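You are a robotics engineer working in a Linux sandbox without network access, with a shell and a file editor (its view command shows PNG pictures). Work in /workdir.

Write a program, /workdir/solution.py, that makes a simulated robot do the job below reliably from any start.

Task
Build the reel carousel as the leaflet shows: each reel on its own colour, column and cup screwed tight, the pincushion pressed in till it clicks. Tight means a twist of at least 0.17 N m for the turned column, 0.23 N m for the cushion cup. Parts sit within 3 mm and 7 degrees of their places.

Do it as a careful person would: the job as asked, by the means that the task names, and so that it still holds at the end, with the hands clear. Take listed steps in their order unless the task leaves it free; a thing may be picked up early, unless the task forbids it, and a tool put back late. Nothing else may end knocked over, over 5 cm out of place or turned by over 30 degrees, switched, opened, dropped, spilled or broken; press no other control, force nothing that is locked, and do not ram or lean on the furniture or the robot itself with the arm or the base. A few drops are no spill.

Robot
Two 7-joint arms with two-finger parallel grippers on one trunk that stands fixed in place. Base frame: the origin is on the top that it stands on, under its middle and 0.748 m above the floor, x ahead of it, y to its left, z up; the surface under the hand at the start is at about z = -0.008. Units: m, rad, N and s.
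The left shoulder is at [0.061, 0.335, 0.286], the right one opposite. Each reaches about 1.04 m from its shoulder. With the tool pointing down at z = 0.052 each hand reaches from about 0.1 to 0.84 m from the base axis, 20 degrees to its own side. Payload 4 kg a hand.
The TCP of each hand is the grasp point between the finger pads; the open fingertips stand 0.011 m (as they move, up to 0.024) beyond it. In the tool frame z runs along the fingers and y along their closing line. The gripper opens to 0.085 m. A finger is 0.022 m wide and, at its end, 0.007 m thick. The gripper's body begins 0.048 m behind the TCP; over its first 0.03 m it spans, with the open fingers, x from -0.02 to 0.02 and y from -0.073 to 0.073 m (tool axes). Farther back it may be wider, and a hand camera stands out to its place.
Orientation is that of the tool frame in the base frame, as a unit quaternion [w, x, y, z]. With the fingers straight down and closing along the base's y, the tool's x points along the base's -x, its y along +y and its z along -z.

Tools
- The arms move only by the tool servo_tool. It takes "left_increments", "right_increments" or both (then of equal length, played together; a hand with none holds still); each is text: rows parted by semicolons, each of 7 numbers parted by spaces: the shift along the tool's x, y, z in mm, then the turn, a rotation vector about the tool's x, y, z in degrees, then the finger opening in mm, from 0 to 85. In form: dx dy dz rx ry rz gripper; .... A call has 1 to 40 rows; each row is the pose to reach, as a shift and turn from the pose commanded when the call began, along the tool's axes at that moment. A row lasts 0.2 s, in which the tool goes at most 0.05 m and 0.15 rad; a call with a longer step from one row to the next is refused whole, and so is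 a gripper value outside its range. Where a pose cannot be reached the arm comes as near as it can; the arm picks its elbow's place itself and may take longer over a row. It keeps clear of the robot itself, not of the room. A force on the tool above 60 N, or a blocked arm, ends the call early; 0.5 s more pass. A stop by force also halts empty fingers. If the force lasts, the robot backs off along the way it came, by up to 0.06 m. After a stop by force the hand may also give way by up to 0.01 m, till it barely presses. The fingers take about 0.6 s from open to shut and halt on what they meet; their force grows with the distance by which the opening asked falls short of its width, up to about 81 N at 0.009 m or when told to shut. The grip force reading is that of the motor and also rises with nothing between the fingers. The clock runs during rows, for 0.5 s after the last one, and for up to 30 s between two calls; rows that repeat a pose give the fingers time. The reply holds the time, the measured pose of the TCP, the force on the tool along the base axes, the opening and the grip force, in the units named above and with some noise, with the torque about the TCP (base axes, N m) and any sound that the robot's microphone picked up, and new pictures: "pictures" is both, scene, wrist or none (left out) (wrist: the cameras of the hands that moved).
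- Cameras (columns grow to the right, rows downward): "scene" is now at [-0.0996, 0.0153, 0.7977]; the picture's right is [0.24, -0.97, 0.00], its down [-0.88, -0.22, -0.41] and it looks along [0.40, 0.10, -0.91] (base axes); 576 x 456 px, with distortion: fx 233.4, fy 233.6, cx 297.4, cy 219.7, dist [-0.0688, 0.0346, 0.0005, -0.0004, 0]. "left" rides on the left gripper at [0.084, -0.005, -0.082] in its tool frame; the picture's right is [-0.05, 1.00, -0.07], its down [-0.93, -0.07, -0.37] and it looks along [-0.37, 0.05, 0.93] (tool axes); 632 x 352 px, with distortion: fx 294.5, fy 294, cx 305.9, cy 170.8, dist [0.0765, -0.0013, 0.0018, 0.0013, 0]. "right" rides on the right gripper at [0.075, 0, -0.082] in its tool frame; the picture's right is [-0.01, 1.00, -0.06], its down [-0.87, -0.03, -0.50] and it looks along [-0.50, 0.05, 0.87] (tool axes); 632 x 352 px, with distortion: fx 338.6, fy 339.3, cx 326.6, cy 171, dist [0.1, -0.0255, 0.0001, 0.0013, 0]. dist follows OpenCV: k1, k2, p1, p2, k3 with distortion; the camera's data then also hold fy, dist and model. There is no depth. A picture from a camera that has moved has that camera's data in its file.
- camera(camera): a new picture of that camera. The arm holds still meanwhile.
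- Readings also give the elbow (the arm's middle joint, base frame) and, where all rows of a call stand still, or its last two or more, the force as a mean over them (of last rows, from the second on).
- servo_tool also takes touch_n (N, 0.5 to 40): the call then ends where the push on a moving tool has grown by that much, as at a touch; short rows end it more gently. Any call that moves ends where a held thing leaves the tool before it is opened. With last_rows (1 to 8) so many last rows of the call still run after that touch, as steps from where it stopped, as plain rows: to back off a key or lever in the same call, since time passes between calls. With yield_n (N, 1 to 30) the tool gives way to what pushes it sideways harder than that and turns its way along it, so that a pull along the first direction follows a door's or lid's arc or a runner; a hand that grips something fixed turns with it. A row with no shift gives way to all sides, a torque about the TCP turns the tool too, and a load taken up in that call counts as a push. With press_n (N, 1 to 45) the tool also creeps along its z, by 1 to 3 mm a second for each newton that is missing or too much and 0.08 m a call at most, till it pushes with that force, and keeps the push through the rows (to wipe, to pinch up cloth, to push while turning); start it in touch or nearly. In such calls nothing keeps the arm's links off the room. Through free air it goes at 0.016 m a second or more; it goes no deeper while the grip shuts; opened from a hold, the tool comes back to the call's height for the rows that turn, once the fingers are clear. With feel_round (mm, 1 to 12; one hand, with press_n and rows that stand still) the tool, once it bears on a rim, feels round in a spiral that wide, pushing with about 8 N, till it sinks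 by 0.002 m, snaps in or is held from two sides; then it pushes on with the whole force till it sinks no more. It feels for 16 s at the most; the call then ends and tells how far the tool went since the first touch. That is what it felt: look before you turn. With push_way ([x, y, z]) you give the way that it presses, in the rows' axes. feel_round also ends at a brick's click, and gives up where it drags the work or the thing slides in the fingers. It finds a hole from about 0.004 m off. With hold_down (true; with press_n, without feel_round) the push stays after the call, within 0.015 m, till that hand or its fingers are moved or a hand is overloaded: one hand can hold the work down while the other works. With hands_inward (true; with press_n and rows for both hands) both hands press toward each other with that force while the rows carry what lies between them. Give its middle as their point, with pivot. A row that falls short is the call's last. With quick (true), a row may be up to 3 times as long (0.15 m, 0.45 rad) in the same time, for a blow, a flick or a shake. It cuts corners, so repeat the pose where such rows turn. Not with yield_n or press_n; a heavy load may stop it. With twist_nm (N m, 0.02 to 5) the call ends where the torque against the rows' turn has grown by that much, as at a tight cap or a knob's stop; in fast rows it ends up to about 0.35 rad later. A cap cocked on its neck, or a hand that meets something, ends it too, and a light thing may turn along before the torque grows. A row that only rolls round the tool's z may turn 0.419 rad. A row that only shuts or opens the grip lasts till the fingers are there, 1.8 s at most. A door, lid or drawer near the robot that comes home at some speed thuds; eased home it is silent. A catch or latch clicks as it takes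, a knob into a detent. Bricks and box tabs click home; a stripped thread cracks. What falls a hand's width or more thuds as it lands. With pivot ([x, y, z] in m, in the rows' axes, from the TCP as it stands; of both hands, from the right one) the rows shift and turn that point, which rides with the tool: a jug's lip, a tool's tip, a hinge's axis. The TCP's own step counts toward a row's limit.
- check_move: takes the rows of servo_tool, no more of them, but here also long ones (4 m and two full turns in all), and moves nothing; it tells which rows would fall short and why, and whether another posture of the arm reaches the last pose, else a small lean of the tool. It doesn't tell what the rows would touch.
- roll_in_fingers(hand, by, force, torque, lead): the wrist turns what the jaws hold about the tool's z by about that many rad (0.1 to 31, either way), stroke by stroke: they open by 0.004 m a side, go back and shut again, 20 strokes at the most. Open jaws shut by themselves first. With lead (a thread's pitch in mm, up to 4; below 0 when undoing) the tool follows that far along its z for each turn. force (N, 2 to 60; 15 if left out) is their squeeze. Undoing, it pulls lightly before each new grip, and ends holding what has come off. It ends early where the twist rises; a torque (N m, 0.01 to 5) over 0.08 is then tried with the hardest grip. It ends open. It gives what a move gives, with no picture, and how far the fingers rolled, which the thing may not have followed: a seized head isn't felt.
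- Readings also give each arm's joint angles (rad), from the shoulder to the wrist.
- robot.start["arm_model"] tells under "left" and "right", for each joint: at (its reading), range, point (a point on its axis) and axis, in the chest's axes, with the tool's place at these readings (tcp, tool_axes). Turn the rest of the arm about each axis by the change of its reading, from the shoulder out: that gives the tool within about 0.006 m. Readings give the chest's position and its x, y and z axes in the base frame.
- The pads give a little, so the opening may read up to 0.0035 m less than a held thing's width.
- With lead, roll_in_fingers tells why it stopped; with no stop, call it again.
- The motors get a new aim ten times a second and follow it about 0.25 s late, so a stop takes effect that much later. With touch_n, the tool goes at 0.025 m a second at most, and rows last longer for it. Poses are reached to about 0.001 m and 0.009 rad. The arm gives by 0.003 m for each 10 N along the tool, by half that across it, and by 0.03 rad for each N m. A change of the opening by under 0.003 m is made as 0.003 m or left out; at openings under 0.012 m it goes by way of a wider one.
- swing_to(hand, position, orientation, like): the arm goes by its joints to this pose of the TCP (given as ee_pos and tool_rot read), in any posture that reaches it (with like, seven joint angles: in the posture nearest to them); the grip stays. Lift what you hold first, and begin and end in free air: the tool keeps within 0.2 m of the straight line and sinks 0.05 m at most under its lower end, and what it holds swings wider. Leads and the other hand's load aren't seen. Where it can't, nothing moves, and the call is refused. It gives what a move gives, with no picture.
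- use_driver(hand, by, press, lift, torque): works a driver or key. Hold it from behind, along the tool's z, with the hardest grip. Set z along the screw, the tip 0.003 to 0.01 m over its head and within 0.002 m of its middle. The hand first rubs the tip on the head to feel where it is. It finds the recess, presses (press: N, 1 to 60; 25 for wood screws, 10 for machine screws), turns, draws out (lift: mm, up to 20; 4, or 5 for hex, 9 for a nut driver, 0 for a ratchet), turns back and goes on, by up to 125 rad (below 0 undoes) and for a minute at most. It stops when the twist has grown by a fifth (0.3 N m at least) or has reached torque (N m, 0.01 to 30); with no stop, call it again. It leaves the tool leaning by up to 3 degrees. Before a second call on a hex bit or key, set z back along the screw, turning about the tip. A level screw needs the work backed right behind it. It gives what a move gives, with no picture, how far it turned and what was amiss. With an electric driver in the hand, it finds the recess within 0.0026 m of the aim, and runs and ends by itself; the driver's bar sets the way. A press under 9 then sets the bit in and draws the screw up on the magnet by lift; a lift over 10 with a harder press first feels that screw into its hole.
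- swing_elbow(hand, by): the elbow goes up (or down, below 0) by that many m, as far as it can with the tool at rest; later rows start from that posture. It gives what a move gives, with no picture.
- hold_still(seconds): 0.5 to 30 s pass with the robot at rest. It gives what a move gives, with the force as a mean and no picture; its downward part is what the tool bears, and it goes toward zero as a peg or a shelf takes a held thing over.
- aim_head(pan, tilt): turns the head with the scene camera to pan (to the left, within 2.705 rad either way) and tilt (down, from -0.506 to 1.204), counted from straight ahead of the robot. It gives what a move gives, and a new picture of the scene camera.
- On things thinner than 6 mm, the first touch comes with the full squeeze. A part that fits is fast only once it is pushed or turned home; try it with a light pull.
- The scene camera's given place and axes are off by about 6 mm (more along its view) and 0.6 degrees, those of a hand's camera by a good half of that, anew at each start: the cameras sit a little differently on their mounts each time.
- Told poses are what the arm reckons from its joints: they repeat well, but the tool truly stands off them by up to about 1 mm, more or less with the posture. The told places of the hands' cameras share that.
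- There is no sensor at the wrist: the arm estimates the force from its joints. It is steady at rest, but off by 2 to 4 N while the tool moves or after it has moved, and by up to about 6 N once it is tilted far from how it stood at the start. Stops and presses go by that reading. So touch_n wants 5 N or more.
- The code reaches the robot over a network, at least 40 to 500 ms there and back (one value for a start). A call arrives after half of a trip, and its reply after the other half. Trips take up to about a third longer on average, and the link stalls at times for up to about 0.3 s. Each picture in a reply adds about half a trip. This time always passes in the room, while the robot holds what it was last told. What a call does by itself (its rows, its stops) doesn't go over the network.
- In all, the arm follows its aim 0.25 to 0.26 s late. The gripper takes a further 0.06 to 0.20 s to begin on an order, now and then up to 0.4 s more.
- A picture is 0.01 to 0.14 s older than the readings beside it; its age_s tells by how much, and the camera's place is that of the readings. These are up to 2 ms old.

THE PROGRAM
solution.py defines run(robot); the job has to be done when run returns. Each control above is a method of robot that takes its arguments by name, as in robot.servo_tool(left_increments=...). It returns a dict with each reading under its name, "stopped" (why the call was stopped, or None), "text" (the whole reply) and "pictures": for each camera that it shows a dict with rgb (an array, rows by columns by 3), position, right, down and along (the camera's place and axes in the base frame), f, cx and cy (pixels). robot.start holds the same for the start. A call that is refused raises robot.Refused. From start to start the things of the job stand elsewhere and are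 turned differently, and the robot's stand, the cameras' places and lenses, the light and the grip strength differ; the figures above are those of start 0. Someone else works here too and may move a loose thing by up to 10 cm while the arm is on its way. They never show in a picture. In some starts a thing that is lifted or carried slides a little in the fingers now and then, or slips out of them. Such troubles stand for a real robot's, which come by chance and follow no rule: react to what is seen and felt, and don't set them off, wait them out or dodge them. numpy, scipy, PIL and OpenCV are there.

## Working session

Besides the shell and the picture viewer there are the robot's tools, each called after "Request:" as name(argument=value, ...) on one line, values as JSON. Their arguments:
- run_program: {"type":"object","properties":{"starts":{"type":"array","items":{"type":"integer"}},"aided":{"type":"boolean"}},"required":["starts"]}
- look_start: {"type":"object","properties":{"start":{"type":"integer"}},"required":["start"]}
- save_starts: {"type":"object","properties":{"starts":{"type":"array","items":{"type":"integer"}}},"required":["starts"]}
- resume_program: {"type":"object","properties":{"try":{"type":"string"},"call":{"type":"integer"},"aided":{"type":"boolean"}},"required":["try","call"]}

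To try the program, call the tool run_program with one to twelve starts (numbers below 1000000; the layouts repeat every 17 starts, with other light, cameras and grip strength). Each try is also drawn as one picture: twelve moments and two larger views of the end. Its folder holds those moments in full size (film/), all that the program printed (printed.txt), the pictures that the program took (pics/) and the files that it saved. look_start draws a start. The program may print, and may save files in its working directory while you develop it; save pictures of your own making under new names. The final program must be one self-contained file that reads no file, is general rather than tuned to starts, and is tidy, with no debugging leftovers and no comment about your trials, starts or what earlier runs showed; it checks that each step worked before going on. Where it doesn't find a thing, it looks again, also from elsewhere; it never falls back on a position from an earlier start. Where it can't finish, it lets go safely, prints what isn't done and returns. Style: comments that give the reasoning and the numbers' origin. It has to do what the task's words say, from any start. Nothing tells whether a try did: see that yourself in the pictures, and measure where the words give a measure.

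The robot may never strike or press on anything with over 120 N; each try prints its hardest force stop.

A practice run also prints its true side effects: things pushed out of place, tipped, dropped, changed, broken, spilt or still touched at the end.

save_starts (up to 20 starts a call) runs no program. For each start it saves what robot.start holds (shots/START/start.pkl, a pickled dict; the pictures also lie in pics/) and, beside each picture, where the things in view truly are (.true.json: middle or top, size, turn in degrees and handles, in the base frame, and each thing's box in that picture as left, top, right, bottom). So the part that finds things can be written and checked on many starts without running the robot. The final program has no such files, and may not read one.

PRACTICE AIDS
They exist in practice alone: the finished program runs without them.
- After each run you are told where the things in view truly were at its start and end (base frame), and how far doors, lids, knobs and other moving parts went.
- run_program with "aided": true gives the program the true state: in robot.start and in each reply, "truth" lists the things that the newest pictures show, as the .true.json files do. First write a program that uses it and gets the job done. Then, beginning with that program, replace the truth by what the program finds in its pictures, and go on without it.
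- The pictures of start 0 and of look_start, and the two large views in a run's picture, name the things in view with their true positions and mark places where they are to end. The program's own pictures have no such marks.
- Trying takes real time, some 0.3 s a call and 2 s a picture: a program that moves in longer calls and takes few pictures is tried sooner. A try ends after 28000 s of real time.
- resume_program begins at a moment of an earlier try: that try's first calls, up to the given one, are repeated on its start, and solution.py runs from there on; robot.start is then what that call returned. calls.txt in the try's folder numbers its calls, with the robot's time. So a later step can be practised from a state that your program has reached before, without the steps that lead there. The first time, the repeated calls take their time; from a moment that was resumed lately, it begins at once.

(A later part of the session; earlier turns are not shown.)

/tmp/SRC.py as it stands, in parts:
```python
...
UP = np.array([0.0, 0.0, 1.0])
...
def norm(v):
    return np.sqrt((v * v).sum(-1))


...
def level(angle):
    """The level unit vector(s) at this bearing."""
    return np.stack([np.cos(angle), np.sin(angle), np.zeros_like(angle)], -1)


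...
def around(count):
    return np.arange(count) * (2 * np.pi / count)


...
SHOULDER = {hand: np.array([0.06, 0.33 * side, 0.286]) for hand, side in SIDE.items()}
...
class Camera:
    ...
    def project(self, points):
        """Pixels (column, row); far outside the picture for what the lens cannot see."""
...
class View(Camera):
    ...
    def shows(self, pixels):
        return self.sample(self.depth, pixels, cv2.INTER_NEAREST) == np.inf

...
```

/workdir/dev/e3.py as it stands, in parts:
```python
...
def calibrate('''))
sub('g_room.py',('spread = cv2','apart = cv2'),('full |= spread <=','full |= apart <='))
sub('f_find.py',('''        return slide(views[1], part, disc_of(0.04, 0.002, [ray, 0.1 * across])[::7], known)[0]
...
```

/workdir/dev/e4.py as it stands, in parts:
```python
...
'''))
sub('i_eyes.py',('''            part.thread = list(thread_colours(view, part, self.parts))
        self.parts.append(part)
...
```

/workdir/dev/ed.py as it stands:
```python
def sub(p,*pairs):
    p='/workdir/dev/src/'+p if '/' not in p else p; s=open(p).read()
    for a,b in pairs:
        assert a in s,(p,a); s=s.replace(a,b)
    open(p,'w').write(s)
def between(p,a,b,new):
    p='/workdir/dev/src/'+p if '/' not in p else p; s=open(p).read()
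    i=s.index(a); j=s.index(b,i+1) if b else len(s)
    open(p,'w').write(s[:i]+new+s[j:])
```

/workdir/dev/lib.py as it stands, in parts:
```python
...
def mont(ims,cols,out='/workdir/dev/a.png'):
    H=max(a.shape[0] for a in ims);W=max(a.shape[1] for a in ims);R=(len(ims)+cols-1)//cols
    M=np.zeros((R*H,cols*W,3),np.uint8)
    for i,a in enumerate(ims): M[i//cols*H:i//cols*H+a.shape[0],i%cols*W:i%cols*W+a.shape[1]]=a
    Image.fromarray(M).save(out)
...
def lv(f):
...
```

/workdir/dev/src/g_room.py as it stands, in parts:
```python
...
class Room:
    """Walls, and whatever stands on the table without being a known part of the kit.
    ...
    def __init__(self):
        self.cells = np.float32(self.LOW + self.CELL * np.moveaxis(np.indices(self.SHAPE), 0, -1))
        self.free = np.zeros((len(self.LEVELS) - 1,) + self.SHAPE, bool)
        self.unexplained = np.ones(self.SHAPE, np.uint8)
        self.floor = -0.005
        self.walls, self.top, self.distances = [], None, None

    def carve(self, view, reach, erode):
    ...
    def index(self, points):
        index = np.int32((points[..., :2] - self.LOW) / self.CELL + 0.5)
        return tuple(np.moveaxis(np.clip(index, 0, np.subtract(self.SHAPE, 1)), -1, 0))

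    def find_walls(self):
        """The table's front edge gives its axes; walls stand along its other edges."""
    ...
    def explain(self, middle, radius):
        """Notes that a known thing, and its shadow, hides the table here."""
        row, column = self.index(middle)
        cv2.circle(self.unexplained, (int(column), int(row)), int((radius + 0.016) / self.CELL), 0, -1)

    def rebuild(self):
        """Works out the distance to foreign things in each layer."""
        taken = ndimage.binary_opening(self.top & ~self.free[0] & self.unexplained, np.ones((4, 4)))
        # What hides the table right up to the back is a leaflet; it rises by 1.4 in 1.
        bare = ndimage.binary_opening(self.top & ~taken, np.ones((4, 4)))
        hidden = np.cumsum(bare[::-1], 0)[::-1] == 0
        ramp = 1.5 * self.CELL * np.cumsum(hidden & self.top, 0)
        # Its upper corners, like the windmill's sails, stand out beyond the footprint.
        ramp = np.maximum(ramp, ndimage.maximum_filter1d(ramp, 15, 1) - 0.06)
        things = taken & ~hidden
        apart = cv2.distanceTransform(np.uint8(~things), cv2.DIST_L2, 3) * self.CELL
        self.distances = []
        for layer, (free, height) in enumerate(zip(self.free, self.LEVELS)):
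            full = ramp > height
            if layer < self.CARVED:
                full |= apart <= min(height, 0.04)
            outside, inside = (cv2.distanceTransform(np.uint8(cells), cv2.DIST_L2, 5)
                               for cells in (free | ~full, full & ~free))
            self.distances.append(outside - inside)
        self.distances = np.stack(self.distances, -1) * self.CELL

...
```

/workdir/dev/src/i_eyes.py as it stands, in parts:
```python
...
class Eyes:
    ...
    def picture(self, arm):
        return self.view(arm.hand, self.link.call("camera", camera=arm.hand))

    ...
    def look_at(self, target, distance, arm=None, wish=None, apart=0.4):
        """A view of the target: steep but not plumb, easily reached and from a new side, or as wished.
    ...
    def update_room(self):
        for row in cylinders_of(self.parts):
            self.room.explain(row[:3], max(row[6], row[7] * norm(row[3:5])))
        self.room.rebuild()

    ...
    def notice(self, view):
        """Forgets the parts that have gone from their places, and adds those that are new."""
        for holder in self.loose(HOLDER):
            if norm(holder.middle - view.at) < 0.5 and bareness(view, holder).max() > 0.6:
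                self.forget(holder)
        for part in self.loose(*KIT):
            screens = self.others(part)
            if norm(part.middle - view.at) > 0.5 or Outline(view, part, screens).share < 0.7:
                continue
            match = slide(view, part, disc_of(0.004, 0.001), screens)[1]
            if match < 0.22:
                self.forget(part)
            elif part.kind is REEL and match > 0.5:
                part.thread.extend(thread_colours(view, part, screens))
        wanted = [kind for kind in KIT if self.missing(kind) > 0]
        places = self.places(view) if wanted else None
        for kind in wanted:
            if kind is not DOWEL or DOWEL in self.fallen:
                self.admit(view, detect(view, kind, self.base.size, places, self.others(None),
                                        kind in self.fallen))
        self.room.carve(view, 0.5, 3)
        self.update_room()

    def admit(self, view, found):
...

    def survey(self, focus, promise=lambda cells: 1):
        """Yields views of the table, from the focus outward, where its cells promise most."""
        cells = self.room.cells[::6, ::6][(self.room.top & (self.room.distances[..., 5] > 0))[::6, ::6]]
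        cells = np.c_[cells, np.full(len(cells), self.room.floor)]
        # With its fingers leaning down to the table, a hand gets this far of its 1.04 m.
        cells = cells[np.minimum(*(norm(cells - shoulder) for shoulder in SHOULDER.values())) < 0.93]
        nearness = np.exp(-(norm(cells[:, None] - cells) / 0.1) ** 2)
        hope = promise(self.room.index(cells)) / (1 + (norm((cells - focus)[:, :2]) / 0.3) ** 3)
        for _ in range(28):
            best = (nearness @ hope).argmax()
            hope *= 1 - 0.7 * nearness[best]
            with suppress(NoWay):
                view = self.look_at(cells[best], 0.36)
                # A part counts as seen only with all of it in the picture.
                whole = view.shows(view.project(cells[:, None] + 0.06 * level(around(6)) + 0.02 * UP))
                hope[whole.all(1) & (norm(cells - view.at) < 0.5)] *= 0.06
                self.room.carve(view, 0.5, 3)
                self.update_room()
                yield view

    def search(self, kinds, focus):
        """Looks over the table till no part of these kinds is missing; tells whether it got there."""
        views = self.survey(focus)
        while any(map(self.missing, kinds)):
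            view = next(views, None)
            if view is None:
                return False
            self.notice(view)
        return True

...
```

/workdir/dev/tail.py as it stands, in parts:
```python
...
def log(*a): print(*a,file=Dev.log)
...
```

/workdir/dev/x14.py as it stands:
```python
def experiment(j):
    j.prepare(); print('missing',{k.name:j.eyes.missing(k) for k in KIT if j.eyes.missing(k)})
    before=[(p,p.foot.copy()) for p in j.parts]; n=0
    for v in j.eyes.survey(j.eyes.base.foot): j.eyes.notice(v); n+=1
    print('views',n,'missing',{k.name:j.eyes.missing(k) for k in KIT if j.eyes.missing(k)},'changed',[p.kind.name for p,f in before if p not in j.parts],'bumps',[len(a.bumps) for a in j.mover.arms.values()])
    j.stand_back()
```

View /workdir/dev/a.png

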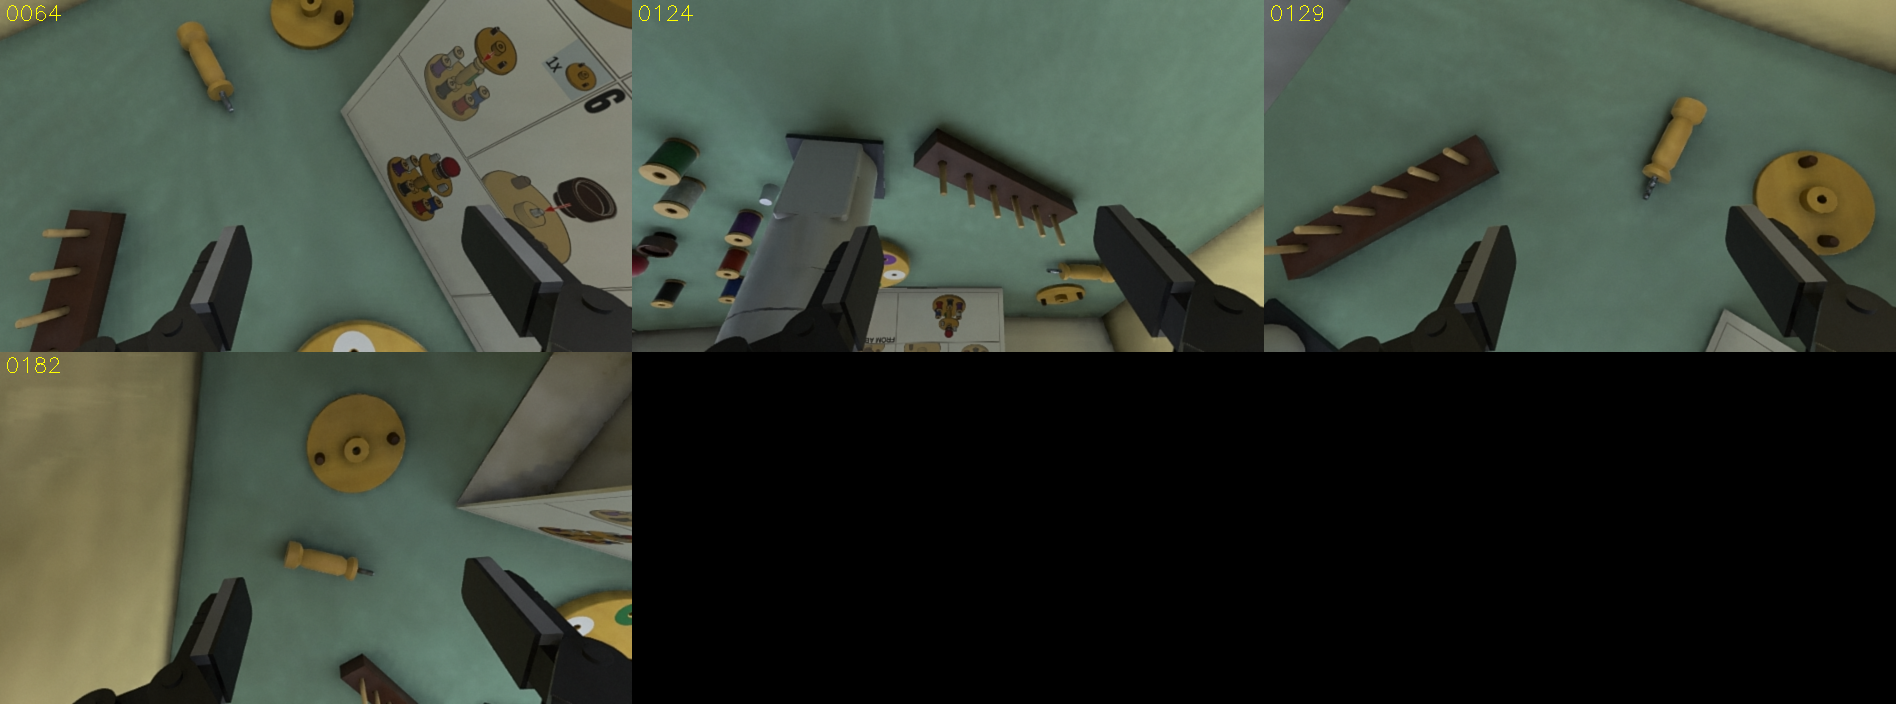

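```bash
cd /workdir/dev && cat > e1.py <<'E'
from ed import *
sub('g_room.py',
("self.walls, self.top, self.distances = [], None, None","self.walls, self.top, self.things, self.distances = [], None, None, None"),
("""        things = taken & ~hidden
        apart = cv2.distanceTransform(np.uint8(~things), cv2.DIST_L2, 3) * self.CELL
""","""        self.things = taken & ~hidden
        apart = cv2.distanceTransform(np.uint8(~self.things), cv2.DIST_L2, 3) * self.CELL
"""))
between('i_eyes.py',"    def survey(","        for _ in range(28):",'''    def survey(self, focus, promise):
        """Yields views of the table, from the focus outward, where its cells promise most."""
        room = self.room
        # Leaflets, which are over 0.12 m tall, are left out.
        cells = room.cells[::6, ::6][(room.top & (room.distances[..., 5] > 0) | room.things)[::6, ::6]]
        cells = np.c_[cells, np.full(len(cells), room.floor)]
        # With its fingers leaning down to the table, a hand gets this far of its 1.04 m.
        cells = cells[np.minimum(*(norm(cells - shoulder) for shoulder in SHOULDER.values())) < 0.93]
        nearness = np.exp(-(norm(cells[:, None] - cells) / 0.1) ** 2)
        hope = promise(room.index(cells)) / (1 + (norm((cells - focus)[:, :2]) / 0.3) ** 3)
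''')
sub('i_eyes.py',
("""                self.room.carve(view, 0.5, 3)
                self.update_room()
                yield view""","""                room.carve(view, 0.5, 3)
                self.update_room()
                yield view"""),
("""        views = self.survey(focus)
""","""        # An unknown thing as small as a reel is to count for more than a view of bare table.
        views = self.survey(focus, lambda cells: 1 + 20 * self.room.things[cells])
"""))
E
python3 e1.py; sed -i 's/j.eyes.survey(j.eyes.base.foot)/j.eyes.survey(j.eyes.base.foot,lambda c:1+20*j.room.things[c])/' t_cov.py x14.py; python3 t_cov.py
cat > t2.py <<'E'
from lib import *
ims=[]
for n in (137,1000,212,207,158,194):
    F=sorted(glob.glob('/workdir/runs/047_start%d/v*.gz'%n)); R=Room()
    for m in (np.zeros(3),*SHOULDER.values()): R.explain(m,.06)
    for f in F[:5]:
        v=lv(f)
        if v.cam=='scene': R.carve(v,2,2); R.find_walls(); R.rebuild()
    print(n,[round(float(l),2) for _,l in R.walls])
    a=np.dstack([R.things*255,R.top*80+R.free[0]*80,(R.distances[...,5]<=0)*255]).astype(np.uint8); ims.append(a[::-1,::-1])
mont(ims,3)
E
python3 t2.py
```

```text
235 14 7:46/11 14:74/34 21:90/55 end 27:94/66
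234 13 7:41/4 14:73/35 21:85/47 end 26:92/57
237 16 7:58/12 14:80/46 21:88/54 end 24:92/63
222 1 7:46/8 14:76/36 21:87/56 end 25:87/59
226 5 7:53/12 14:76/37 21:86/51 end 27:92/67
228 7 7:39/9 14:69/23 21:83/42 end 26:88/61
137 [0.89, 1.07, 0.65]
1000 [1.18, 0.81, 0.69]
212 [0.77, 1.21, 0.74]
207 [0.51, 1.3, 0.66]
158 [0.45, 1.32, 0.72]
194 [0.9, 1.08, 0.69]
```

View /workdir/dev/a.png

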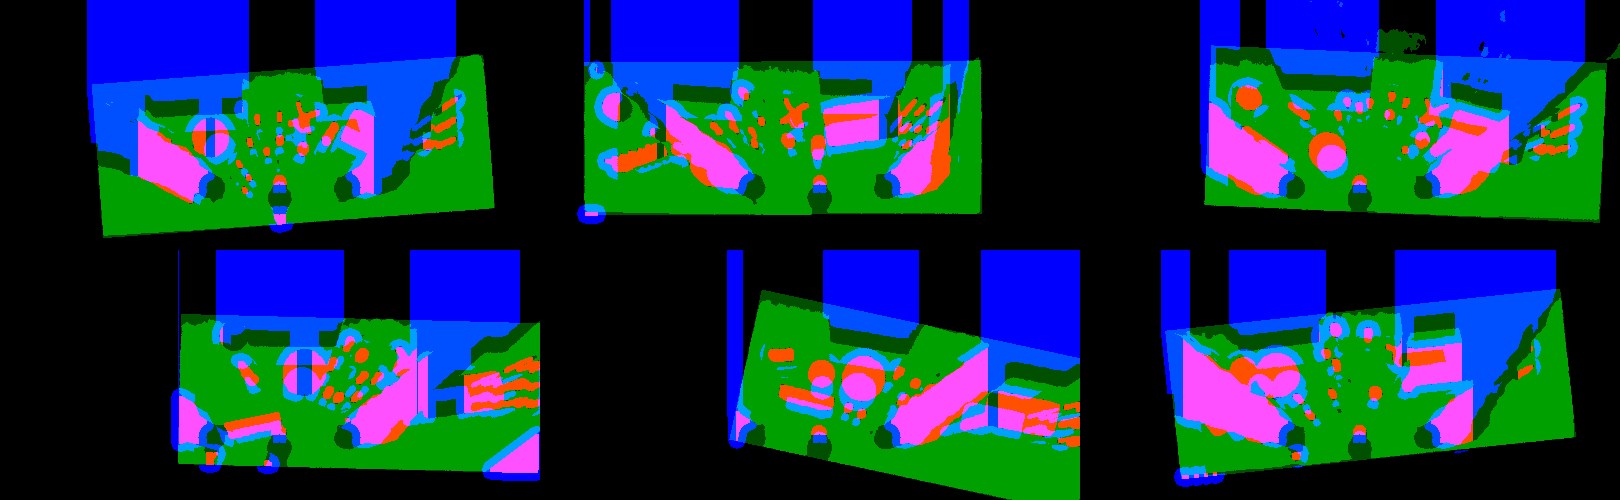

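```bash
cd /workdir/dev && cat > e1.py <<'E'
from ed import *
between('i_eyes.py',"    def survey(","    def search(",'''    def survey(self, focus, promise):
        """Yields views of the table, from the focus outward, where its cells promise most."""
        room = self.room
        cells = room.cells[::6, ::6][room.top[::6, ::6]]
        cells = np.c_[cells, np.full(len(cells), room.floor)]
        # With its fingers leaning down to the table, a hand gets this far of its 1.04 m.
        cells = cells[np.minimum(*(norm(cells - shoulder) for shoulder in SHOULDER.values())) < 0.93]
        index, nearness = room.index(cells), np.exp(-(norm(cells[:, None] - cells) / 0.1) ** 2)
        hope = 1 / (1 + (norm((cells - focus)[:, :2]) / 0.3) ** 3)
        for _ in range(28):
            # What seems to be a leaflet, over 0.12 m tall, is left out until a view shows otherwise.
            possible = (room.distances[index][:, 5] > 0) | room.things[index]
            best = (possible * (nearness @ (possible * hope * promise(index)))).argmax()
            hope *= 1 - 0.7 * nearness[best]
            with suppress(NoWay):
                view = self.look_at(cells[best], 0.36)
                # A part counts as seen only with all of it in the picture.
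                whole = view.shows(view.project(cells[:, None] + 0.06 * level(around(6)) + 0.02 * UP))
                hope[whole.all(1) & (norm(cells - view.at) < 0.5)] *= 0.03
                room.carve(view, 0.5, 3)
                self.update_room()
                yield view

''')
sub('i_eyes.py',("""        # An unknown thing as small as a reel is to count for more than a view of bare table.
        views = self.survey(focus, lambda cells: 1 + 20 * self.room.things[cells])
""","""        # Unknown things come first, but a part may also have been moved to where the table was bare.
        views = self.survey(focus, lambda cells: 1 + 10 * self.room.things[cells])
"""))
E
python3 e1.py; sed -i 's/1+20\*/1+10*/' t_cov.py x14.py; python3 t_cov.py; sed -i "s/j.prepare(); print('missing',/j.prepare(); print('missing',len(j.eyes.stations),/" x14.py; cd ..; dev/mk.sh - dev/x14.py
```

```text
235 14 7:54/11 14:83/40 21:89/55 end 27:93/69
234 13 7:50/7 14:75/28 21:88/63 end 27:93/71
237 16 7:56/20 14:80/44 21:92/57 end 25:93/62
222 1 7:48/17 14:73/35 21:85/49 end 27:92/61
226 5 7:61/12 14:84/38 21:90/54 end 25:92/65
228 7 7:51/21 14:80/33 21:88/51 end 27:90/63
```

Request:
run_program(starts=[1000,137,212,231,249,233,251,236,237,138])

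```text
start 1000: the program ran to its end; ended at 332 s after 139 calls; force stops 0; side effects: none; picture: runs/048_start1000/film.png
truly, at the start (base frame, m): carousel base middle [0.176, 0.527, 0.008], turned -72.0 degrees; reel dowel middle [0.165, 0.981, 0.029], turned -125.0 degrees; red cotton reel middle [0.339, 0.502, 0.012], turned 9.0 degrees; reel dowel middle [0.178, 0.943, 0.029], turned 120.0 degrees; blue cotton reel middle [0.392, 0.433, 0.012], turned -26.0 degrees; reel dowel middle [0.192, 0.905, 0.029], turned 120.0 degrees; green cotton reel middle [0.259, 0.311, 0.012], turned 11.0 degrees; reel dowel middle [0.206, 0.867, 0.029], turned 3.0 degrees; white cotton reel middle [0.319, 0.324, 0.012], turned 168.0 degrees; reel dowel middle [0.219, 0.829, 0.029], turned 145.0 degrees; purple cotton reel middle [0.307, 0.779, 0.012], turned 81.0 degrees; reel dowel middle [0.233, 0.791, 0.029], turned -84.0 degrees; black cotton reel middle [0.34, 0.413, 0.012], turned 66.0 degrees; thimble shelf middle [0.454, 1.001, 0.002], turned -23.0 degrees; steel thimble middle [0.478, 0.271, 0.003], turned -109.0 degrees; steel thimble middle [0.453, 0.384, 0.003], turned 35.0 degrees
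truly, at the end (base frame, m): carousel base middle [0.176, 0.527, 0.008], turned -72.0 degrees; reel dowel middle [0.165, 0.981, 0.029], turned -125.0 degrees; red cotton reel middle [0.339, 0.502, 0.012], turned 9.0 degrees; reel dowel middle [0.178, 0.943, 0.029], turned 120.0 degrees; blue cotton reel middle [0.392, 0.433, 0.012], turned -26.0 degrees; reel dowel middle [0.192, 0.905, 0.029], turned 120.0 degrees; green cotton reel middle [0.259, 0.311, 0.012], turned 11.0 degrees; reel dowel middle [0.206, 0.867, 0.029], turned 3.0 degrees; white cotton reel middle [0.319, 0.324, 0.012], turned 168.0 degrees; reel dowel middle [0.219, 0.829, 0.029], turned 145.0 degrees; purple cotton reel middle [0.307, 0.779, 0.012], turned 81.0 degrees; reel dowel middle [0.233, 0.791, 0.029], turned -84.0 degrees; black cotton reel middle [0.34, 0.413, 0.012], turned 66.0 degrees; thimble shelf middle [0.454, 1.001, 0.002], turned -23.0 degrees; steel thimble middle [0.478, 0.271, 0.003], turned -109.0 degrees; steel thimble middle [0.453, 0.384, 0.003], turned 35.0 degrees

start 137: the program ran to its end; ended at 329 s after 134 calls; force stops 0; side effects: none; picture: runs/048_start137/film.png
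truly, at the start (base frame, m): carousel base middle [0.311, 0.34, 0.01], turned -104.0 degrees; reel dowel middle [0.112, 0.618, 0.03], turned 113.0 degrees; red cotton reel middle [0.284, 0.146, 0.014], turned 41.0 degrees; reel dowel middle [0.094, 0.585, 0.03], turned 45.0 degrees; blue cotton reel middle [0.393, 0.11, 0.014], turned 40.0 degrees; reel dowel middle [0.076, 0.551, 0.03], turned -69.0 degrees; green cotton reel middle [0.047, 0.17, 0.014], turned 117.0 degrees; reel dowel middle [0.057, 0.518, 0.03], turned -73.0 degrees; white cotton reel middle [0.11, 0.151, 0.014], turned 161.0 degrees; reel dowel middle [0.039, 0.484, 0.03], turned -39.0 degrees; purple cotton reel middle [0.176, 0.197, 0.014], turned 119.0 degrees; reel dowel middle [0.021, 0.451, 0.03], turned 87.0 degrees; black cotton reel middle [0.408, 0.001, 0.014], turned -89.0 degrees; thimble shelf middle [0.447, 0.777, 0.004], turned 126.0 degrees; steel thimble middle [0.112, 0.241, 0.005], turned -24.0 degrees; steel thimble middle [0.191, 0.007, 0.005], turned 98.0 degrees
truly, at the end (base frame, m): carousel base middle [0.311, 0.34, 0.01], turned -104.0 degrees; reel dowel middle [0.112, 0.618, 0.03], turned 113.0 degrees; red cotton reel middle [0.284, 0.146, 0.014], turned 41.0 degrees; reel dowel middle [0.094, 0.585, 0.03], turned 45.0 degrees; blue cotton reel middle [0.393, 0.11, 0.014], turned 40.0 degrees; reel dowel middle [0.076, 0.551, 0.03], turned -69.0 degrees; green cotton reel middle [0.047, 0.17, 0.014], turned 117.0 degrees; reel dowel middle [0.057, 0.518, 0.03], turned -73.0 degrees; white cotton reel middle [0.11, 0.151, 0.014], turned 161.0 degrees; reel dowel middle [0.039, 0.484, 0.03], turned -39.0 degrees; purple cotton reel middle [0.176, 0.197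, 0.014], turned 119.0 degrees; reel dowel middle [0.021, 0.451, 0.03], turned 87.0 degrees; black cotton reel middle [0.408, 0.001, 0.014], turned -89.0 degrees; thimble shelf middle [0.447, 0.777, 0.004], turned 126.0 degrees; steel thimble middle [0.112, 0.241, 0.005], turned -24.0 degrees; steel thimble middle [0.191, 0.007, 0.005], turned 98.0 degrees

start 212: the program ran to its end; ended at 392 s after 147 calls; force stops 0; side effects: none; picture: runs/048_start212/film.png
truly, at the start (base frame, m): carousel base middle [0.228, 0.152, 0.007], turned -67.0 degrees; reel dowel middle [0.314, 0.533, 0.027], turned 95.0 degrees; red cotton reel middle [0.438, -0.003, 0.011], turned 93.0 degrees; reel dowel middle [0.292, 0.502, 0.027], turned -33.0 degrees; blue cotton reel middle [0.491, -0.159, 0.011], turned -166.0 degrees; reel dowel middle [0.269, 0.47, 0.027], turned -160.0 degrees; green cotton reel middle [0.458, -0.053, 0.011], turned 135.0 degrees; reel dowel middle [0.247, 0.438, 0.027], turned -138.0 degrees; white cotton reel middle [0.458, 0.055, 0.011], turned 161.0 degrees; reel dowel middle [0.225, 0.407, 0.027], turned 163.0 degrees; purple cotton reel middle [0.398, 0.1, 0.011], turned 5.0 degrees; reel dowel middle [0.203, 0.375, 0.027], turned -131.0 degrees; black cotton reel middle [0.463, -0.23, 0.011], turned 172.0 degrees; thimble shelf middle [0.493, 0.542, 0.001], turned 79.0 degrees; steel thimble middle [0.273, -0.08, 0.002], turned -161.0 degrees; steel thimble middle [0.316, -0.137, 0.002], turned 147.0 degrees
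truly, at the end (base frame, m): carousel base middle [0.228, 0.152, 0.007], turned -67.0 degrees; reel dowel middle [0.314, 0.533, 0.027], turned 95.0 degrees; red cotton reel middle [0.438, -0.003, 0.011], turned 93.0 degrees; reel dowel middle [0.292, 0.502, 0.027], turned -33.0 degrees; blue cotton reel middle [0.491, -0.159, 0.011], turned -166.0 degrees; reel dowel middle [0.269, 0.47, 0.027], turned -160.0 degrees; green cotton reel middle [0.458, -0.053, 0.011], turned 135.0 degrees; reel dowel middle [0.247, 0.438, 0.027], turned -138.0 degrees; white cotton reel middle [0.458, 0.055, 0.011], turned 161.0 degrees; reel dowel middle [0.225, 0.407, 0.027], turned 163.0 degrees; purple cotton reel middle [0.398, 0.1, 0.011], turned 5.0 degrees; reel dowel middle [0.203, 0.375, 0.027], turned -131.0 degrees; black cotton reel middle [0.463, -0.23, 0.011], turned 172.0 degrees; thimble shelf middle [0.493, 0.542, 0.001], turned 79.0 degrees; steel thimble middle [0.273, -0.08, 0.002], turned -161.0 degrees; steel thimble middle [0.316, -0.137, 0.002], turned 147.0 degrees

start 231: the program ran to its end; ended at 279 s after 133 calls; force stops 0; side effects: none; picture: runs/048_start231/film.png
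truly, at the start (base frame, m): carousel base middle [0.386, 0.103, 0.018], turned 82.0 degrees; red cotton reel middle [0.155, -0.044, 0.022], turned -100.0 degrees; blue cotton reel middle [0.398, -0.06, 0.022], turned 31.0 degrees; green cotton reel middle [0.306, -0.054, 0.022], turned -102.0 degrees; reel dowel middle [0.179, 0.398, 0.04], turned -124.0 degrees; white cotton reel middle [0.369, -0.117, 0.022], turned 125.0 degrees; reel dowel middle [0.171, 0.356, 0.04], turned 21.0 degrees; purple cotton reel middle [0.593, -0.251, 0.022], turned 130.0 degrees; reel dowel middle [0.163, 0.314, 0.04], turned -5.0 degrees; black cotton reel middle [0.313, 0.288, 0.022], turned -159.0 degrees; thimble shelf middle [0.357, 0.429, 0.011], turned 108.0 degrees; steel thimble middle [0.187, 0.175, 0.012], turned -110.0 degrees; steel thimble middle [0.504, -0.102, 0.012], turned -100.0 degrees; cushion cup middle [0.238, 0.113, 0.013], turned -107.0 degrees; red pincushion middle [0.459, -0.024, 0.018], turned 59.0 degrees; leaflet middle [0.603, 0.128, 0.125], turned -91.0 degrees
truly, at the end (base frame, m): carousel base middle [0.386, 0.103, 0.018], turned 82.0 degrees; reel dowel middle [0.203, 0.524, 0.04], turned -51.0 degrees; red cotton reel middle [0.155, -0.044, 0.022], turned -100.0 degrees; blue cotton reel middle [0.398, -0.06, 0.022], turned 31.0 degrees; green cotton reel middle [0.306, -0.054, 0.022], turned -102.0 degrees; reel dowel middle [0.179, 0.398, 0.04], turned -124.0 degrees; white cotton reel middle [0.369, -0.117, 0.022], turned 125.0 degrees; reel dowel middle [0.171, 0.356, 0.04], turned 21.0 degrees; purple cotton reel middle [0.593, -0.251, 0.022], turned 130.0 degrees; reel dowel middle [0.163, 0.314, 0.04], turned -5.0 degrees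; black cotton reel middle [0.313, 0.288, 0.022], turned -159.0 degrees; thimble shelf middle [0.357, 0.429, 0.011], turned 108.0 degrees; steel thimble middle [0.187, 0.175, 0.012], turned -110.0 degrees; steel thimble middle [0.504, -0.102, 0.012], turned -100.0 degrees; turned column middle [0.305, 0.633, 0.017], turned -52.0 degrees; cushion cup middle [0.238, 0.113, 0.013], turned -107.0 degrees

start 249: the program ran to its end; ended at 396 s after 185 calls; force stops 0; side effects: none; picture: runs/048_start249/film.png
truly, at the start (base frame, m): carousel base middle [0.338, 0.082, 0.009], turned -96.0 degrees; red cotton reel middle [0.579, -0.199, 0.012], turned -179.0 degrees; blue cotton reel middle [0.347, -0.14, 0.012], turned -130.0 degrees; green cotton reel middle [0.389, -0.079, 0.012], turned 108.0 degrees; white cotton reel middle [0.623, -0.139, 0.012], turned 109.0 degrees; purple cotton reel middle [0.301, -0.248, 0.012], turned 74.0 degrees; black cotton reel middle [0.17, -0.001, 0.012], turned -2.0 degrees; thimble shelf middle [0.35, 0.312, 0.003], turned 116.0 degrees; steel thimble middle [0.347, -0.293, 0.004], turned -62.0 degrees; steel thimble middle [0.47, -0.056, 0.004], turned 121.0 degrees; turned column middle [0.0, 0.181, 0.008], turned -135.0 degrees; cushion cup middle [0.157, -0.301, 0.005], turned 138.0 degrees; red pincushion middle [0.528, -0.132, 0.009], turned 95.0 degrees; sail cross middle [0.48, -0.389, 0.039], turned -68.0 degrees; sail holder middle [0.48, -0.389, 0.017], turned -68.0 degrees; leaflet middle [0.57, 0.144, 0.126], turned -75.0 degrees
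truly, at the end (base frame, m): carousel base middle [0.338, 0.082, 0.009], turned -96.0 degrees; red cotton reel middle [0.579, -0.199, 0.012], turned -179.0 degrees; blue cotton reel middle [0.347, -0.14, 0.012], turned -130.0 degrees; green cotton reel middle [0.389, -0.079, 0.012], turned 108.0 degrees; white cotton reel middle [0.623, -0.139, 0.012], turned 109.0 degrees; purple cotton reel middle [0.301, -0.248, 0.012], turned 74.0 degrees; black cotton reel middle [0.17, -0.001, 0.012], turned -2.0 degrees; thimble shelf middle [0.35, 0.312, 0.003], turned 116.0 degrees; steel thimble middle [0.347, -0.293, 0.004], turned -62.0 degrees; steel thimble middle [0.47, -0.056, 0.004], turned 121.0 degrees; turned column middle [0.0, 0.181, 0.008], turned -135.0 degrees; cushion cup middle [0.157, -0.301, 0.005], turned 138.0 degrees; red pincushion middle [0.528, -0.132, 0.009], turned 95.0 degrees

start 233: the program ran to its end; ended at 439 s after 181 calls; force stops 0; side effects: none; picture: runs/048_start233/film.png
truly, at the start (base frame, m): carousel base middle [0.291, 0.045, 0.01], turned -100.0 degrees; red cotton reel middle [0.148, -0.018, 0.014], turned 124.0 degrees; blue cotton reel middle [0.213, -0.211, 0.014], turned -104.0 degrees; green cotton reel middle [0.153, -0.248, 0.014], turned -6.0 degrees; reel dowel middle [0.181, 0.366, 0.031], turned -122.0 degrees; white cotton reel middle [0.138, -0.107, 0.014], turned -178.0 degrees; reel dowel middle [0.18, 0.327, 0.031], turned -23.0 degrees; purple cotton reel middle [0.063, -0.245, 0.014], turned -74.0 degrees; reel dowel middle [0.178, 0.289, 0.031], turned -144.0 degrees; black cotton reel middle [0.303, -0.314, 0.014], turned 168.0 degrees; thimble shelf middle [0.278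, 0.285, 0.005], turned 157.0 degrees; steel thimble middle [0.31, -0.235, 0.006], turned 119.0 degrees; steel thimble middle [0.1, 0.022, 0.006], turned 42.0 degrees; turned column middle [0.445, 0.34, 0.01], turned -110.0 degrees; cushion cup middle [0.391, -0.089, 0.007], turned -162.0 degrees; red pincushion middle [0.315, -0.131, 0.011], turned -21.0 degrees
truly, at the end (base frame, m): carousel base middle [0.291, 0.045, 0.01], turned -100.0 degrees; red cotton reel middle [0.148, -0.018, 0.014], turned 124.0 degrees; blue cotton reel middle [0.213, -0.211, 0.014], turned -104.0 degrees; reel dowel middle [0.182, 0.404, 0.031], turned 149.0 degrees; green cotton reel middle [0.153, -0.248, 0.014], turned -6.0 degrees; reel dowel middle [0.181, 0.366, 0.031], turned -122.0 degrees; white cotton reel middle [0.138, -0.107, 0.014], turned -178.0 degrees; reel dowel middle [0.18, 0.327, 0.031], turned -23.0 degrees; purple cotton reel middle [0.063, -0.245, 0.014], turned -74.0 degrees; reel dowel middle [0.178, 0.289, 0.031], turned -144.0 degrees; black cotton reel middle [0.303, -0.314, 0.014], turned 168.0 degrees; thimble shelf middle [0.278, 0.285, 0.005], turned 157.0 degrees; steel thimble middle [0.31, -0.235, 0.006], turned 119.0 degrees; steel thimble middle [0.1, 0.022, 0.006], turned 42.0 degrees; turned column middle [0.445, 0.34, 0.01], turned -110.0 degrees; cushion cup middle [0.391, -0.089, 0.007], turned -162.0 degrees

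start 251: the program ran to its end; ended at 372 s after 181 calls; force stops 0; side effects: none; picture: runs/048_start251/film.png
truly, at the start (base frame, m): carousel base middle [0.419, 0.018, 0.014], turned 76.0 degrees; red cotton reel middle [0.193, 0.009, 0.018], turned 111.0 degrees; blue cotton reel middle [0.487, -0.207, 0.018], turned 118.0 degrees; green cotton reel middle [0.328, -0.171, 0.018], turned -135.0 degrees; white cotton reel middle [0.216, -0.355, 0.018], turned 28.0 degrees; purple cotton reel middle [0.41, -0.204, 0.018], turned -29.0 degrees; black cotton reel middle [0.255, -0.095, 0.018], turned 171.0 degrees; thimble shelf middle [0.413, 0.25, 0.009], turned 34.0 degrees; steel thimble middle [0.347, -0.353, 0.009], turned 131.0 degrees; steel thimble middle [0.427, -0.371, 0.009], turned 5.0 degrees; turned column middle [0.205, 0.349, 0.014], turned -170.0 degrees; cushion cup middle [0.196, -0.127, 0.01], turned -170.0 degrees; red pincushion middle [0.446, -0.145, 0.015], turned 175.0 degrees; sail cross middle [0.56, -0.476, 0.039], turned -51.0 degrees; mill roof middle [0.328, -0.446, 0.035], turned -67.0 degrees; sail holder middle [0.56, -0.476, 0.02], turned -51.0 degrees
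truly, at the end (base frame, m): carousel base middle [0.419, 0.018, 0.014], turned 76.0 degrees; red cotton reel middle [0.193, 0.009, 0.018], turned 111.0 degrees; blue cotton reel middle [0.487, -0.207, 0.018], turned 118.0 degrees; reel dowel middle [0.173, 0.19, 0.034], turned 119.0 degrees; green cotton reel middle [0.328, -0.171, 0.018], turned -135.0 degrees; reel dowel middle [0.193, 0.158, 0.034], turned -113.0 degrees; white cotton reel middle [0.216, -0.355, 0.018], turned 28.0 degrees; reel dowel middle [0.213, 0.127, 0.034], turned -86.0 degrees; purple cotton reel middle [0.41, -0.204, 0.018], turned -29.0 degrees; reel dowel middle [0.233, 0.095, 0.034], turned -2.0 degrees; black cotton reel middle [0.255, -0.095, 0.018], turned 171.0 degrees; thimble shelf middle [0.413, 0.25, 0.009], turned 34.0 degrees; steel thimble middle [0.347, -0.353, 0.009], turned 131.0 degrees; steel thimble middle [0.427, -0.371, 0.009], turned 5.0 degrees; turned column middle [0.205, 0.349, 0.014], turned -170.0 degrees; cushion cup middle [0.196, -0.127, 0.01], turned -170.0 degrees

start 236: the program ran to its end; ended at 366 s after 193 calls; force stops 0; side effects: none; picture: runs/048_start236/film.png
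truly, at the start (base frame, m): carousel base middle [0.353, -0.031, 0.008], turned -47.0 degrees; red cotton reel middle [0.359, -0.311, 0.012], turned 72.0 degrees; blue cotton reel middle [0.183, -0.178, 0.012], turned -100.0 degrees; green cotton reel middle [0.123, 0.054, 0.012], turned 84.0 degrees; white cotton reel middle [0.504, -0.423, 0.012], turned -74.0 degrees; purple cotton reel middle [0.393, -0.209, 0.012], turned -36.0 degrees; black cotton reel middle [0.326, -0.451, 0.012], turned -12.0 degrees; thimble shelf middle [0.549, 0.238, 0.001], turned 153.0 degrees; steel thimble middle [0.149, -0.314, 0.003], turned 36.0 degrees; steel thimble middle [0.305, -0.301, 0.003], turned -51.0 degrees; turned column middle [0.297, 0.215, 0.007], turned 79.0 degrees; cushion cup middle [0.245, -0.38, 0.004], turned -22.0 degrees; red pincushion middle [0.344, -0.249, 0.008], turned 85.0 degrees; leaflet middle [0.612, -0.095, 0.123], turned -105.0 degrees; sail cross middle [0.295, -0.589, 0.034], turned -134.0 degrees; sail holder middle [0.295, -0.589, 0.013], turned -134.0 degrees
truly, at the end (base frame, m): carousel base middle [0.353, -0.031, 0.008], turned -47.0 degrees; reel dowel middle [0.381, 0.331, 0.029], turned -140.0 degrees; red cotton reel middle [0.359, -0.311, 0.012], turned 72.0 degrees; blue cotton reel middle [0.183, -0.178, 0.012], turned -100.0 degrees; green cotton reel middle [0.123, 0.054, 0.012], turned 84.0 degrees; white cotton reel middle [0.504, -0.423, 0.012], turned -74.0 degrees; purple cotton reel middle [0.393, -0.209, 0.012], turned -36.0 degrees; black cotton reel middle [0.326, -0.451, 0.012], turned -12.0 degrees; thimble shelf middle [0.549, 0.238, 0.001], turned 153.0 degrees; steel thimble middle [0.149, -0.314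, 0.003], turned 36.0 degrees; steel thimble middle [0.305, -0.301, 0.003], turned -51.0 degrees; turned column middle [0.297, 0.215, 0.007], turned 79.0 degrees; cushion cup middle [0.245, -0.38, 0.004], turned -22.0 degrees; red pincushion middle [0.344, -0.249, 0.008], turned 85.0 degrees; mill tower middle [0.13, -0.579, 0.054], turned -128.0 degrees; sail cross middle [0.295, -0.589, 0.034], turned -134.0 degrees

start 237: the program ran to its end; ended at 390 s after 157 calls; force stops 0; side effects: none; picture: runs/048_start237/film.png
truly, at the start (base frame, m): carousel base middle [0.308, 0.262, 0.01], turned -99.0 degrees; red cotton reel middle [0.381, 0.096, 0.014], turned -175.0 degrees; blue cotton reel middle [0.372, -0.031, 0.014], turned 21.0 degrees; reel dowel middle [0.362, 0.556, 0.033], turned 136.0 degrees; green cotton reel middle [0.494, 0.139, 0.014], turned -93.0 degrees; reel dowel middle [0.372, 0.514, 0.033], turned -153.0 degrees; white cotton reel middle [0.284, -0.01, 0.014], turned 10.0 degrees; reel dowel middle [0.382, 0.472, 0.033], turned 8.0 degrees; purple cotton reel middle [0.461, 0.233, 0.014], turned 103.0 degrees; reel dowel middle [0.392, 0.43, 0.033], turned 177.0 degrees; black cotton reel middle [0.118, 0.186, 0.014], turned 20.0 degrees; thimble shelf middle [0.052, 0.49, 0.004], turned -160.0 degrees; steel thimble middle [0.121, 0.006, 0.005], turned -76.0 degrees; steel thimble middle [0.204, 0.141, 0.005], turned -46.0 degrees; turned column middle [0.478, 0.385, 0.01], turned 95.0 degrees; cushion cup middle [0.496, 0.0, 0.006], turned 124.0 degrees
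truly, at the end (base frame, m): carousel base middle [0.308, 0.262, 0.01], turned -99.0 degrees; reel dowel middle [0.342, 0.641, 0.033], turned -83.0 degrees; red cotton reel middle [0.381, 0.096, 0.014], turned -175.0 degrees; reel dowel middle [0.352, 0.598, 0.033], turned 109.0 degrees; blue cotton reel middle [0.372, -0.031, 0.014], turned 21.0 degrees; reel dowel middle [0.362, 0.556, 0.033], turned 136.0 degrees; green cotton reel middle [0.494, 0.139, 0.014], turned -93.0 degrees; reel dowel middle [0.372, 0.514, 0.033], turned -153.0 degrees; white cotton reel middle [0.284, -0.01, 0.014], turned 10.0 degrees; reel dowel middle [0.382, 0.472, 0.033], turned 8.0 degrees; purple cotton reel middle [0.461, 0.233, 0.014], turned 103.0 degrees; reel dowel middle [0.392, 0.43, 0.033], turned 177.0 degrees; black cotton reel middle [0.118, 0.186, 0.014], turned 20.0 degrees; thimble shelf middle [0.052, 0.49, 0.004], turned -160.0 degrees; steel thimble middle [0.121, 0.006, 0.005], turned -76.0 degrees; steel thimble middle [0.204, 0.141, 0.005], turned -46.0 degrees

start 138: the program ran to its end; ended at 428 s after 188 calls; force stops 0; side effects: none; picture: runs/048_start138/film.png
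truly, at the start (base frame, m): carousel base middle [0.216, 0.063, 0.008], turned 66.0 degrees; red cotton reel middle [0.125, -0.213, 0.012], turned 79.0 degrees; reel dowel middle [0.194, 0.415, 0.03], turned -178.0 degrees; blue cotton reel middle [0.156, -0.277, 0.012], turned -99.0 degrees; reel dowel middle [0.191, 0.374, 0.03], turned 35.0 degrees; green cotton reel middle [0.126, -0.038, 0.012], turned 55.0 degrees; reel dowel middle [0.188, 0.333, 0.03], turned -169.0 degrees; white cotton reel middle [0.397, 0.128, 0.012], turned 111.0 degrees; reel dowel middle [0.186, 0.292, 0.03], turned 93.0 degrees; purple cotton reel middle [0.205, -0.192, 0.012], turned 167.0 degrees; reel dowel middle [0.183, 0.251, 0.03], turned 82.0 degrees; black cotton reel middle [0.262, -0.073, 0.012], turned -138.0 degrees; thimble shelf middle [0.382, 0.299, 0.002], turned -19.0 degrees; steel thimble middle [0.382, -0.028, 0.003], turned 91.0 degrees; steel thimble middle [0.357, -0.3, 0.003], turned -158.0 degrees; turned column middle [0.476, 0.467, 0.008], turned -102.0 degrees
truly, at the end (base frame, m): carousel base middle [0.216, 0.063, 0.008], turned 66.0 degrees; red cotton reel middle [0.125, -0.213, 0.012], turned 79.0 degrees; reel dowel middle [0.194, 0.415, 0.03], turned -178.0 degrees; blue cotton reel middle [0.156, -0.277, 0.012], turned -99.0 degrees; reel dowel middle [0.191, 0.374, 0.03], turned 35.0 degrees; green cotton reel middle [0.126, -0.038, 0.012], turned 55.0 degrees; reel dowel middle [0.188, 0.333, 0.03], turned -169.0 degrees; white cotton reel middle [0.397, 0.128, 0.012], turned 111.0 degrees; reel dowel middle [0.186, 0.292, 0.03], turned 93.0 degrees; purple cotton reel middle [0.205, -0.192, 0.012], turned 167.0 degrees; reel dowel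 middle [0.183, 0.251, 0.03], turned 82.0 degrees; black cotton reel middle [0.262, -0.073, 0.012], turned -138.0 degrees; thimble shelf middle [0.382, 0.299, 0.002], turned -19.0 degrees; steel thimble middle [0.382, -0.028, 0.003], turned 91.0 degrees; steel thimble middle [0.357, -0.3, 0.003], turned -158.0 degrees; turned column middle [0.476, 0.467, 0.008], turned -102.0 degrees
```

```bash
cd /workdir && for d in runs/048_*; do echo $d $(grep -a "^missing\|^views\|Trouble\|TROUBLE" $d/log.txt | cut -c1-200); done; cat > dev/maxf.py <<'E'
import sys,re,glob,numpy as np
for f in sorted(glob.glob('/workdir/runs/%s_*/log.txt'%sys.argv[1])):
    F=[(round(float(np.linalg.norm([float(x) for x in m[2].split(',')])),1),m[1]) for m in re.finditer(r'(#\d+) t\d+ [lr] n\d+  \[.*F \[(.*?)\].*/85 ',open(f,errors='ignore').read())]
    print(f[-17:-8],sorted(F)[-2:])
E
python3 dev/maxf.py 048
```

```text
runs/048_start1000 missing 19 {} views 27 missing {} changed [] bumps [0, 0]
runs/048_start137 missing 15 {} views 25 missing {} changed [] bumps [0, 0]
runs/048_start138 missing 19 {} views 25 missing {} changed [] bumps [0, 0]
runs/048_start212 missing 20 {} views 23 missing {} changed [] bumps [0, 0]
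runs/048_start231 missing 13 {} views 26 missing {} changed [] bumps [0, 0]
runs/048_start233 missing 18 {} views 26 missing {} changed [] bumps [0, 0]
runs/048_start236 missing 21 {} views 26 missing {} changed [] bumps [0, 0]
runs/048_start237 missing 24 {} views 25 missing {} changed [] bumps [0, 0]
runs/048_start249 missing 16 {} views 27 missing {} changed [] bumps [0, 0]
runs/048_start251 missing 13 {} views 27 missing {} changed [] bumps [0, 0]
start1000 [(3.1, '#49'), (3.3, '#83')]
_start137 [(4.7, '#76'), (5.4, '#78')]
_start138 [(3.8, '#135'), (4.1, '#113')]
_start212 [(3.6, '#31'), (3.8, '#77')]
_start231 [(3.0, '#91'), (3.3, '#49')]
_start233 [(3.2, '#100'), (4.0, '#138')]
_start236 [(3.6, '#93'), (3.7, '#91')]
_start237 [(3.0, '#100'), (3.1, '#135')]
_start249 [(4.0, '#119'), (4.0, '#31')]
_start251 [(3.5, '#10'), (3.7, '#115')]
```

```bash
cd /workdir && cp -r dev/src dev/src_049 && cat dev/src/*.py > solution.py && python3 -c "import solution" && (python3 -m pyflakes solution.py 2>&1 | head) ; awk 'length>112' solution.py | head; wc -l solution.py; diff -r dev/src_045 dev/src; grep -n "open(\|pickle\|np.save\|imwrite\|truth" solution.py
```

```text
python3.13: No module named pyflakes
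2332 solution.py
diff -r dev/src_045/g_room.py dev/src/g_room.py
15a16,17
>     # The table's depth, from the head's pictures.
>     DEPTH = 0.8
22c24
<         self.walls, self.top, self.distances = [], None, None
---
>         self.walls, self.top, self.things, self.distances = [], None, None, None
49a52,54
>         front = (points @ back).min()
>         # The grey foot of the back wall can pass for more table.
>         points = points[points @ back < front + self.DEPTH]
51c56
<         self.top = self.cells @ back > (points @ back).min()
---
>         self.top = self.cells @ back > front
73,74c78,79
<         things = taken & ~hidden
<         apart = cv2.distanceTransform(np.uint8(~things), cv2.DIST_L2, 3) * self.CELL
---
>         self.things = taken & ~hidden
>         apart = cv2.distanceTransform(np.uint8(~self.things), cv2.DIST_L2, 3) * self.CELL
diff -r dev/src_045/h_arm.py dev/src/h_arm.py
255a256,258
>             # The robot itself only stops at 60 N; in free air the reading stays under 10 N.
>             if norm(arm.reading("force")) > 20:
>                 stopped = stopped or "it presses on something"
diff -r dev/src_045/i_eyes.py dev/src/i_eyes.py
207c207
<     def survey(self, focus, promise=lambda cells: 1):
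---
>     def survey(self, focus, promise):
209,215c209,219
<         cells = self.room.cells[::6, ::6][(self.room.top & (self.room.distances[..., 5] > 0))[::6, ::6]]
<         cells = np.c_[cells, np.full(len(cells), self.room.floor)]
<         cells = cells[np.minimum(*(norm(cells - shoulder) for shoulder in SHOULDER.values())) < 0.8]
<         nearness = np.exp(-(norm(cells[:, None] - cells) / 0.1) ** 2)
<         hope = promise(self.room.index(cells)) / (1 + (norm((cells - focus)[:, :2]) / 0.3) ** 3)
<         for _ in range(14):
<             best = (nearness @ hope).argmax()
---
>         room = self.room
>         cells = room.cells[::6, ::6][room.top[::6, ::6]]
>         cells = np.c_[cells, np.full(len(cells), room.floor)]
>         # With its fingers leaning down to the table, a hand gets this far of its 1.04 m.
>         cells = cells[np.minimum(*(norm(cells - shoulder) for shoulder in SHOULDER.values())) < 0.93]
>         index, nearness = room.index(cells), np.exp(-(norm(cells[:, None] - cells) / 0.1) ** 2)
>         hope = 1 / (1 + (norm((cells - focus)[:, :2]) / 0.3) ** 3)
>         for _ in range(28):
>             # What seems to be a leaflet, over 0.12 m tall, is left out until a view shows otherwise.
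>             possible = (room.distances[index][:, 5] > 0) | room.things[index]
>             best = (possible * (nearness @ (possible * hope * promise(index)))).argmax()
220,222c224,226
<                 whole = view.shows(view.project(cells[:, None] + 0.04 * level(around(6)) + 0.02 * UP))
<                 hope[whole.all(1) & (norm(cells - view.at) < 0.52)] *= 0.06
<                 self.room.carve(view, 0.5, 3)
---
>                 whole = view.shows(view.project(cells[:, None] + 0.06 * level(around(6)) + 0.02 * UP))
>                 hope[whole.all(1) & (norm(cells - view.at) < 0.5)] *= 0.03
>                 room.carve(view, 0.5, 3)
228c232,233
<         views = self.survey(focus)
---
>         # Unknown things come first, but a part may also have been moved to where the table was bare.
>         views = self.survey(focus, lambda cells: 1 + 10 * self.room.things[cells])
```

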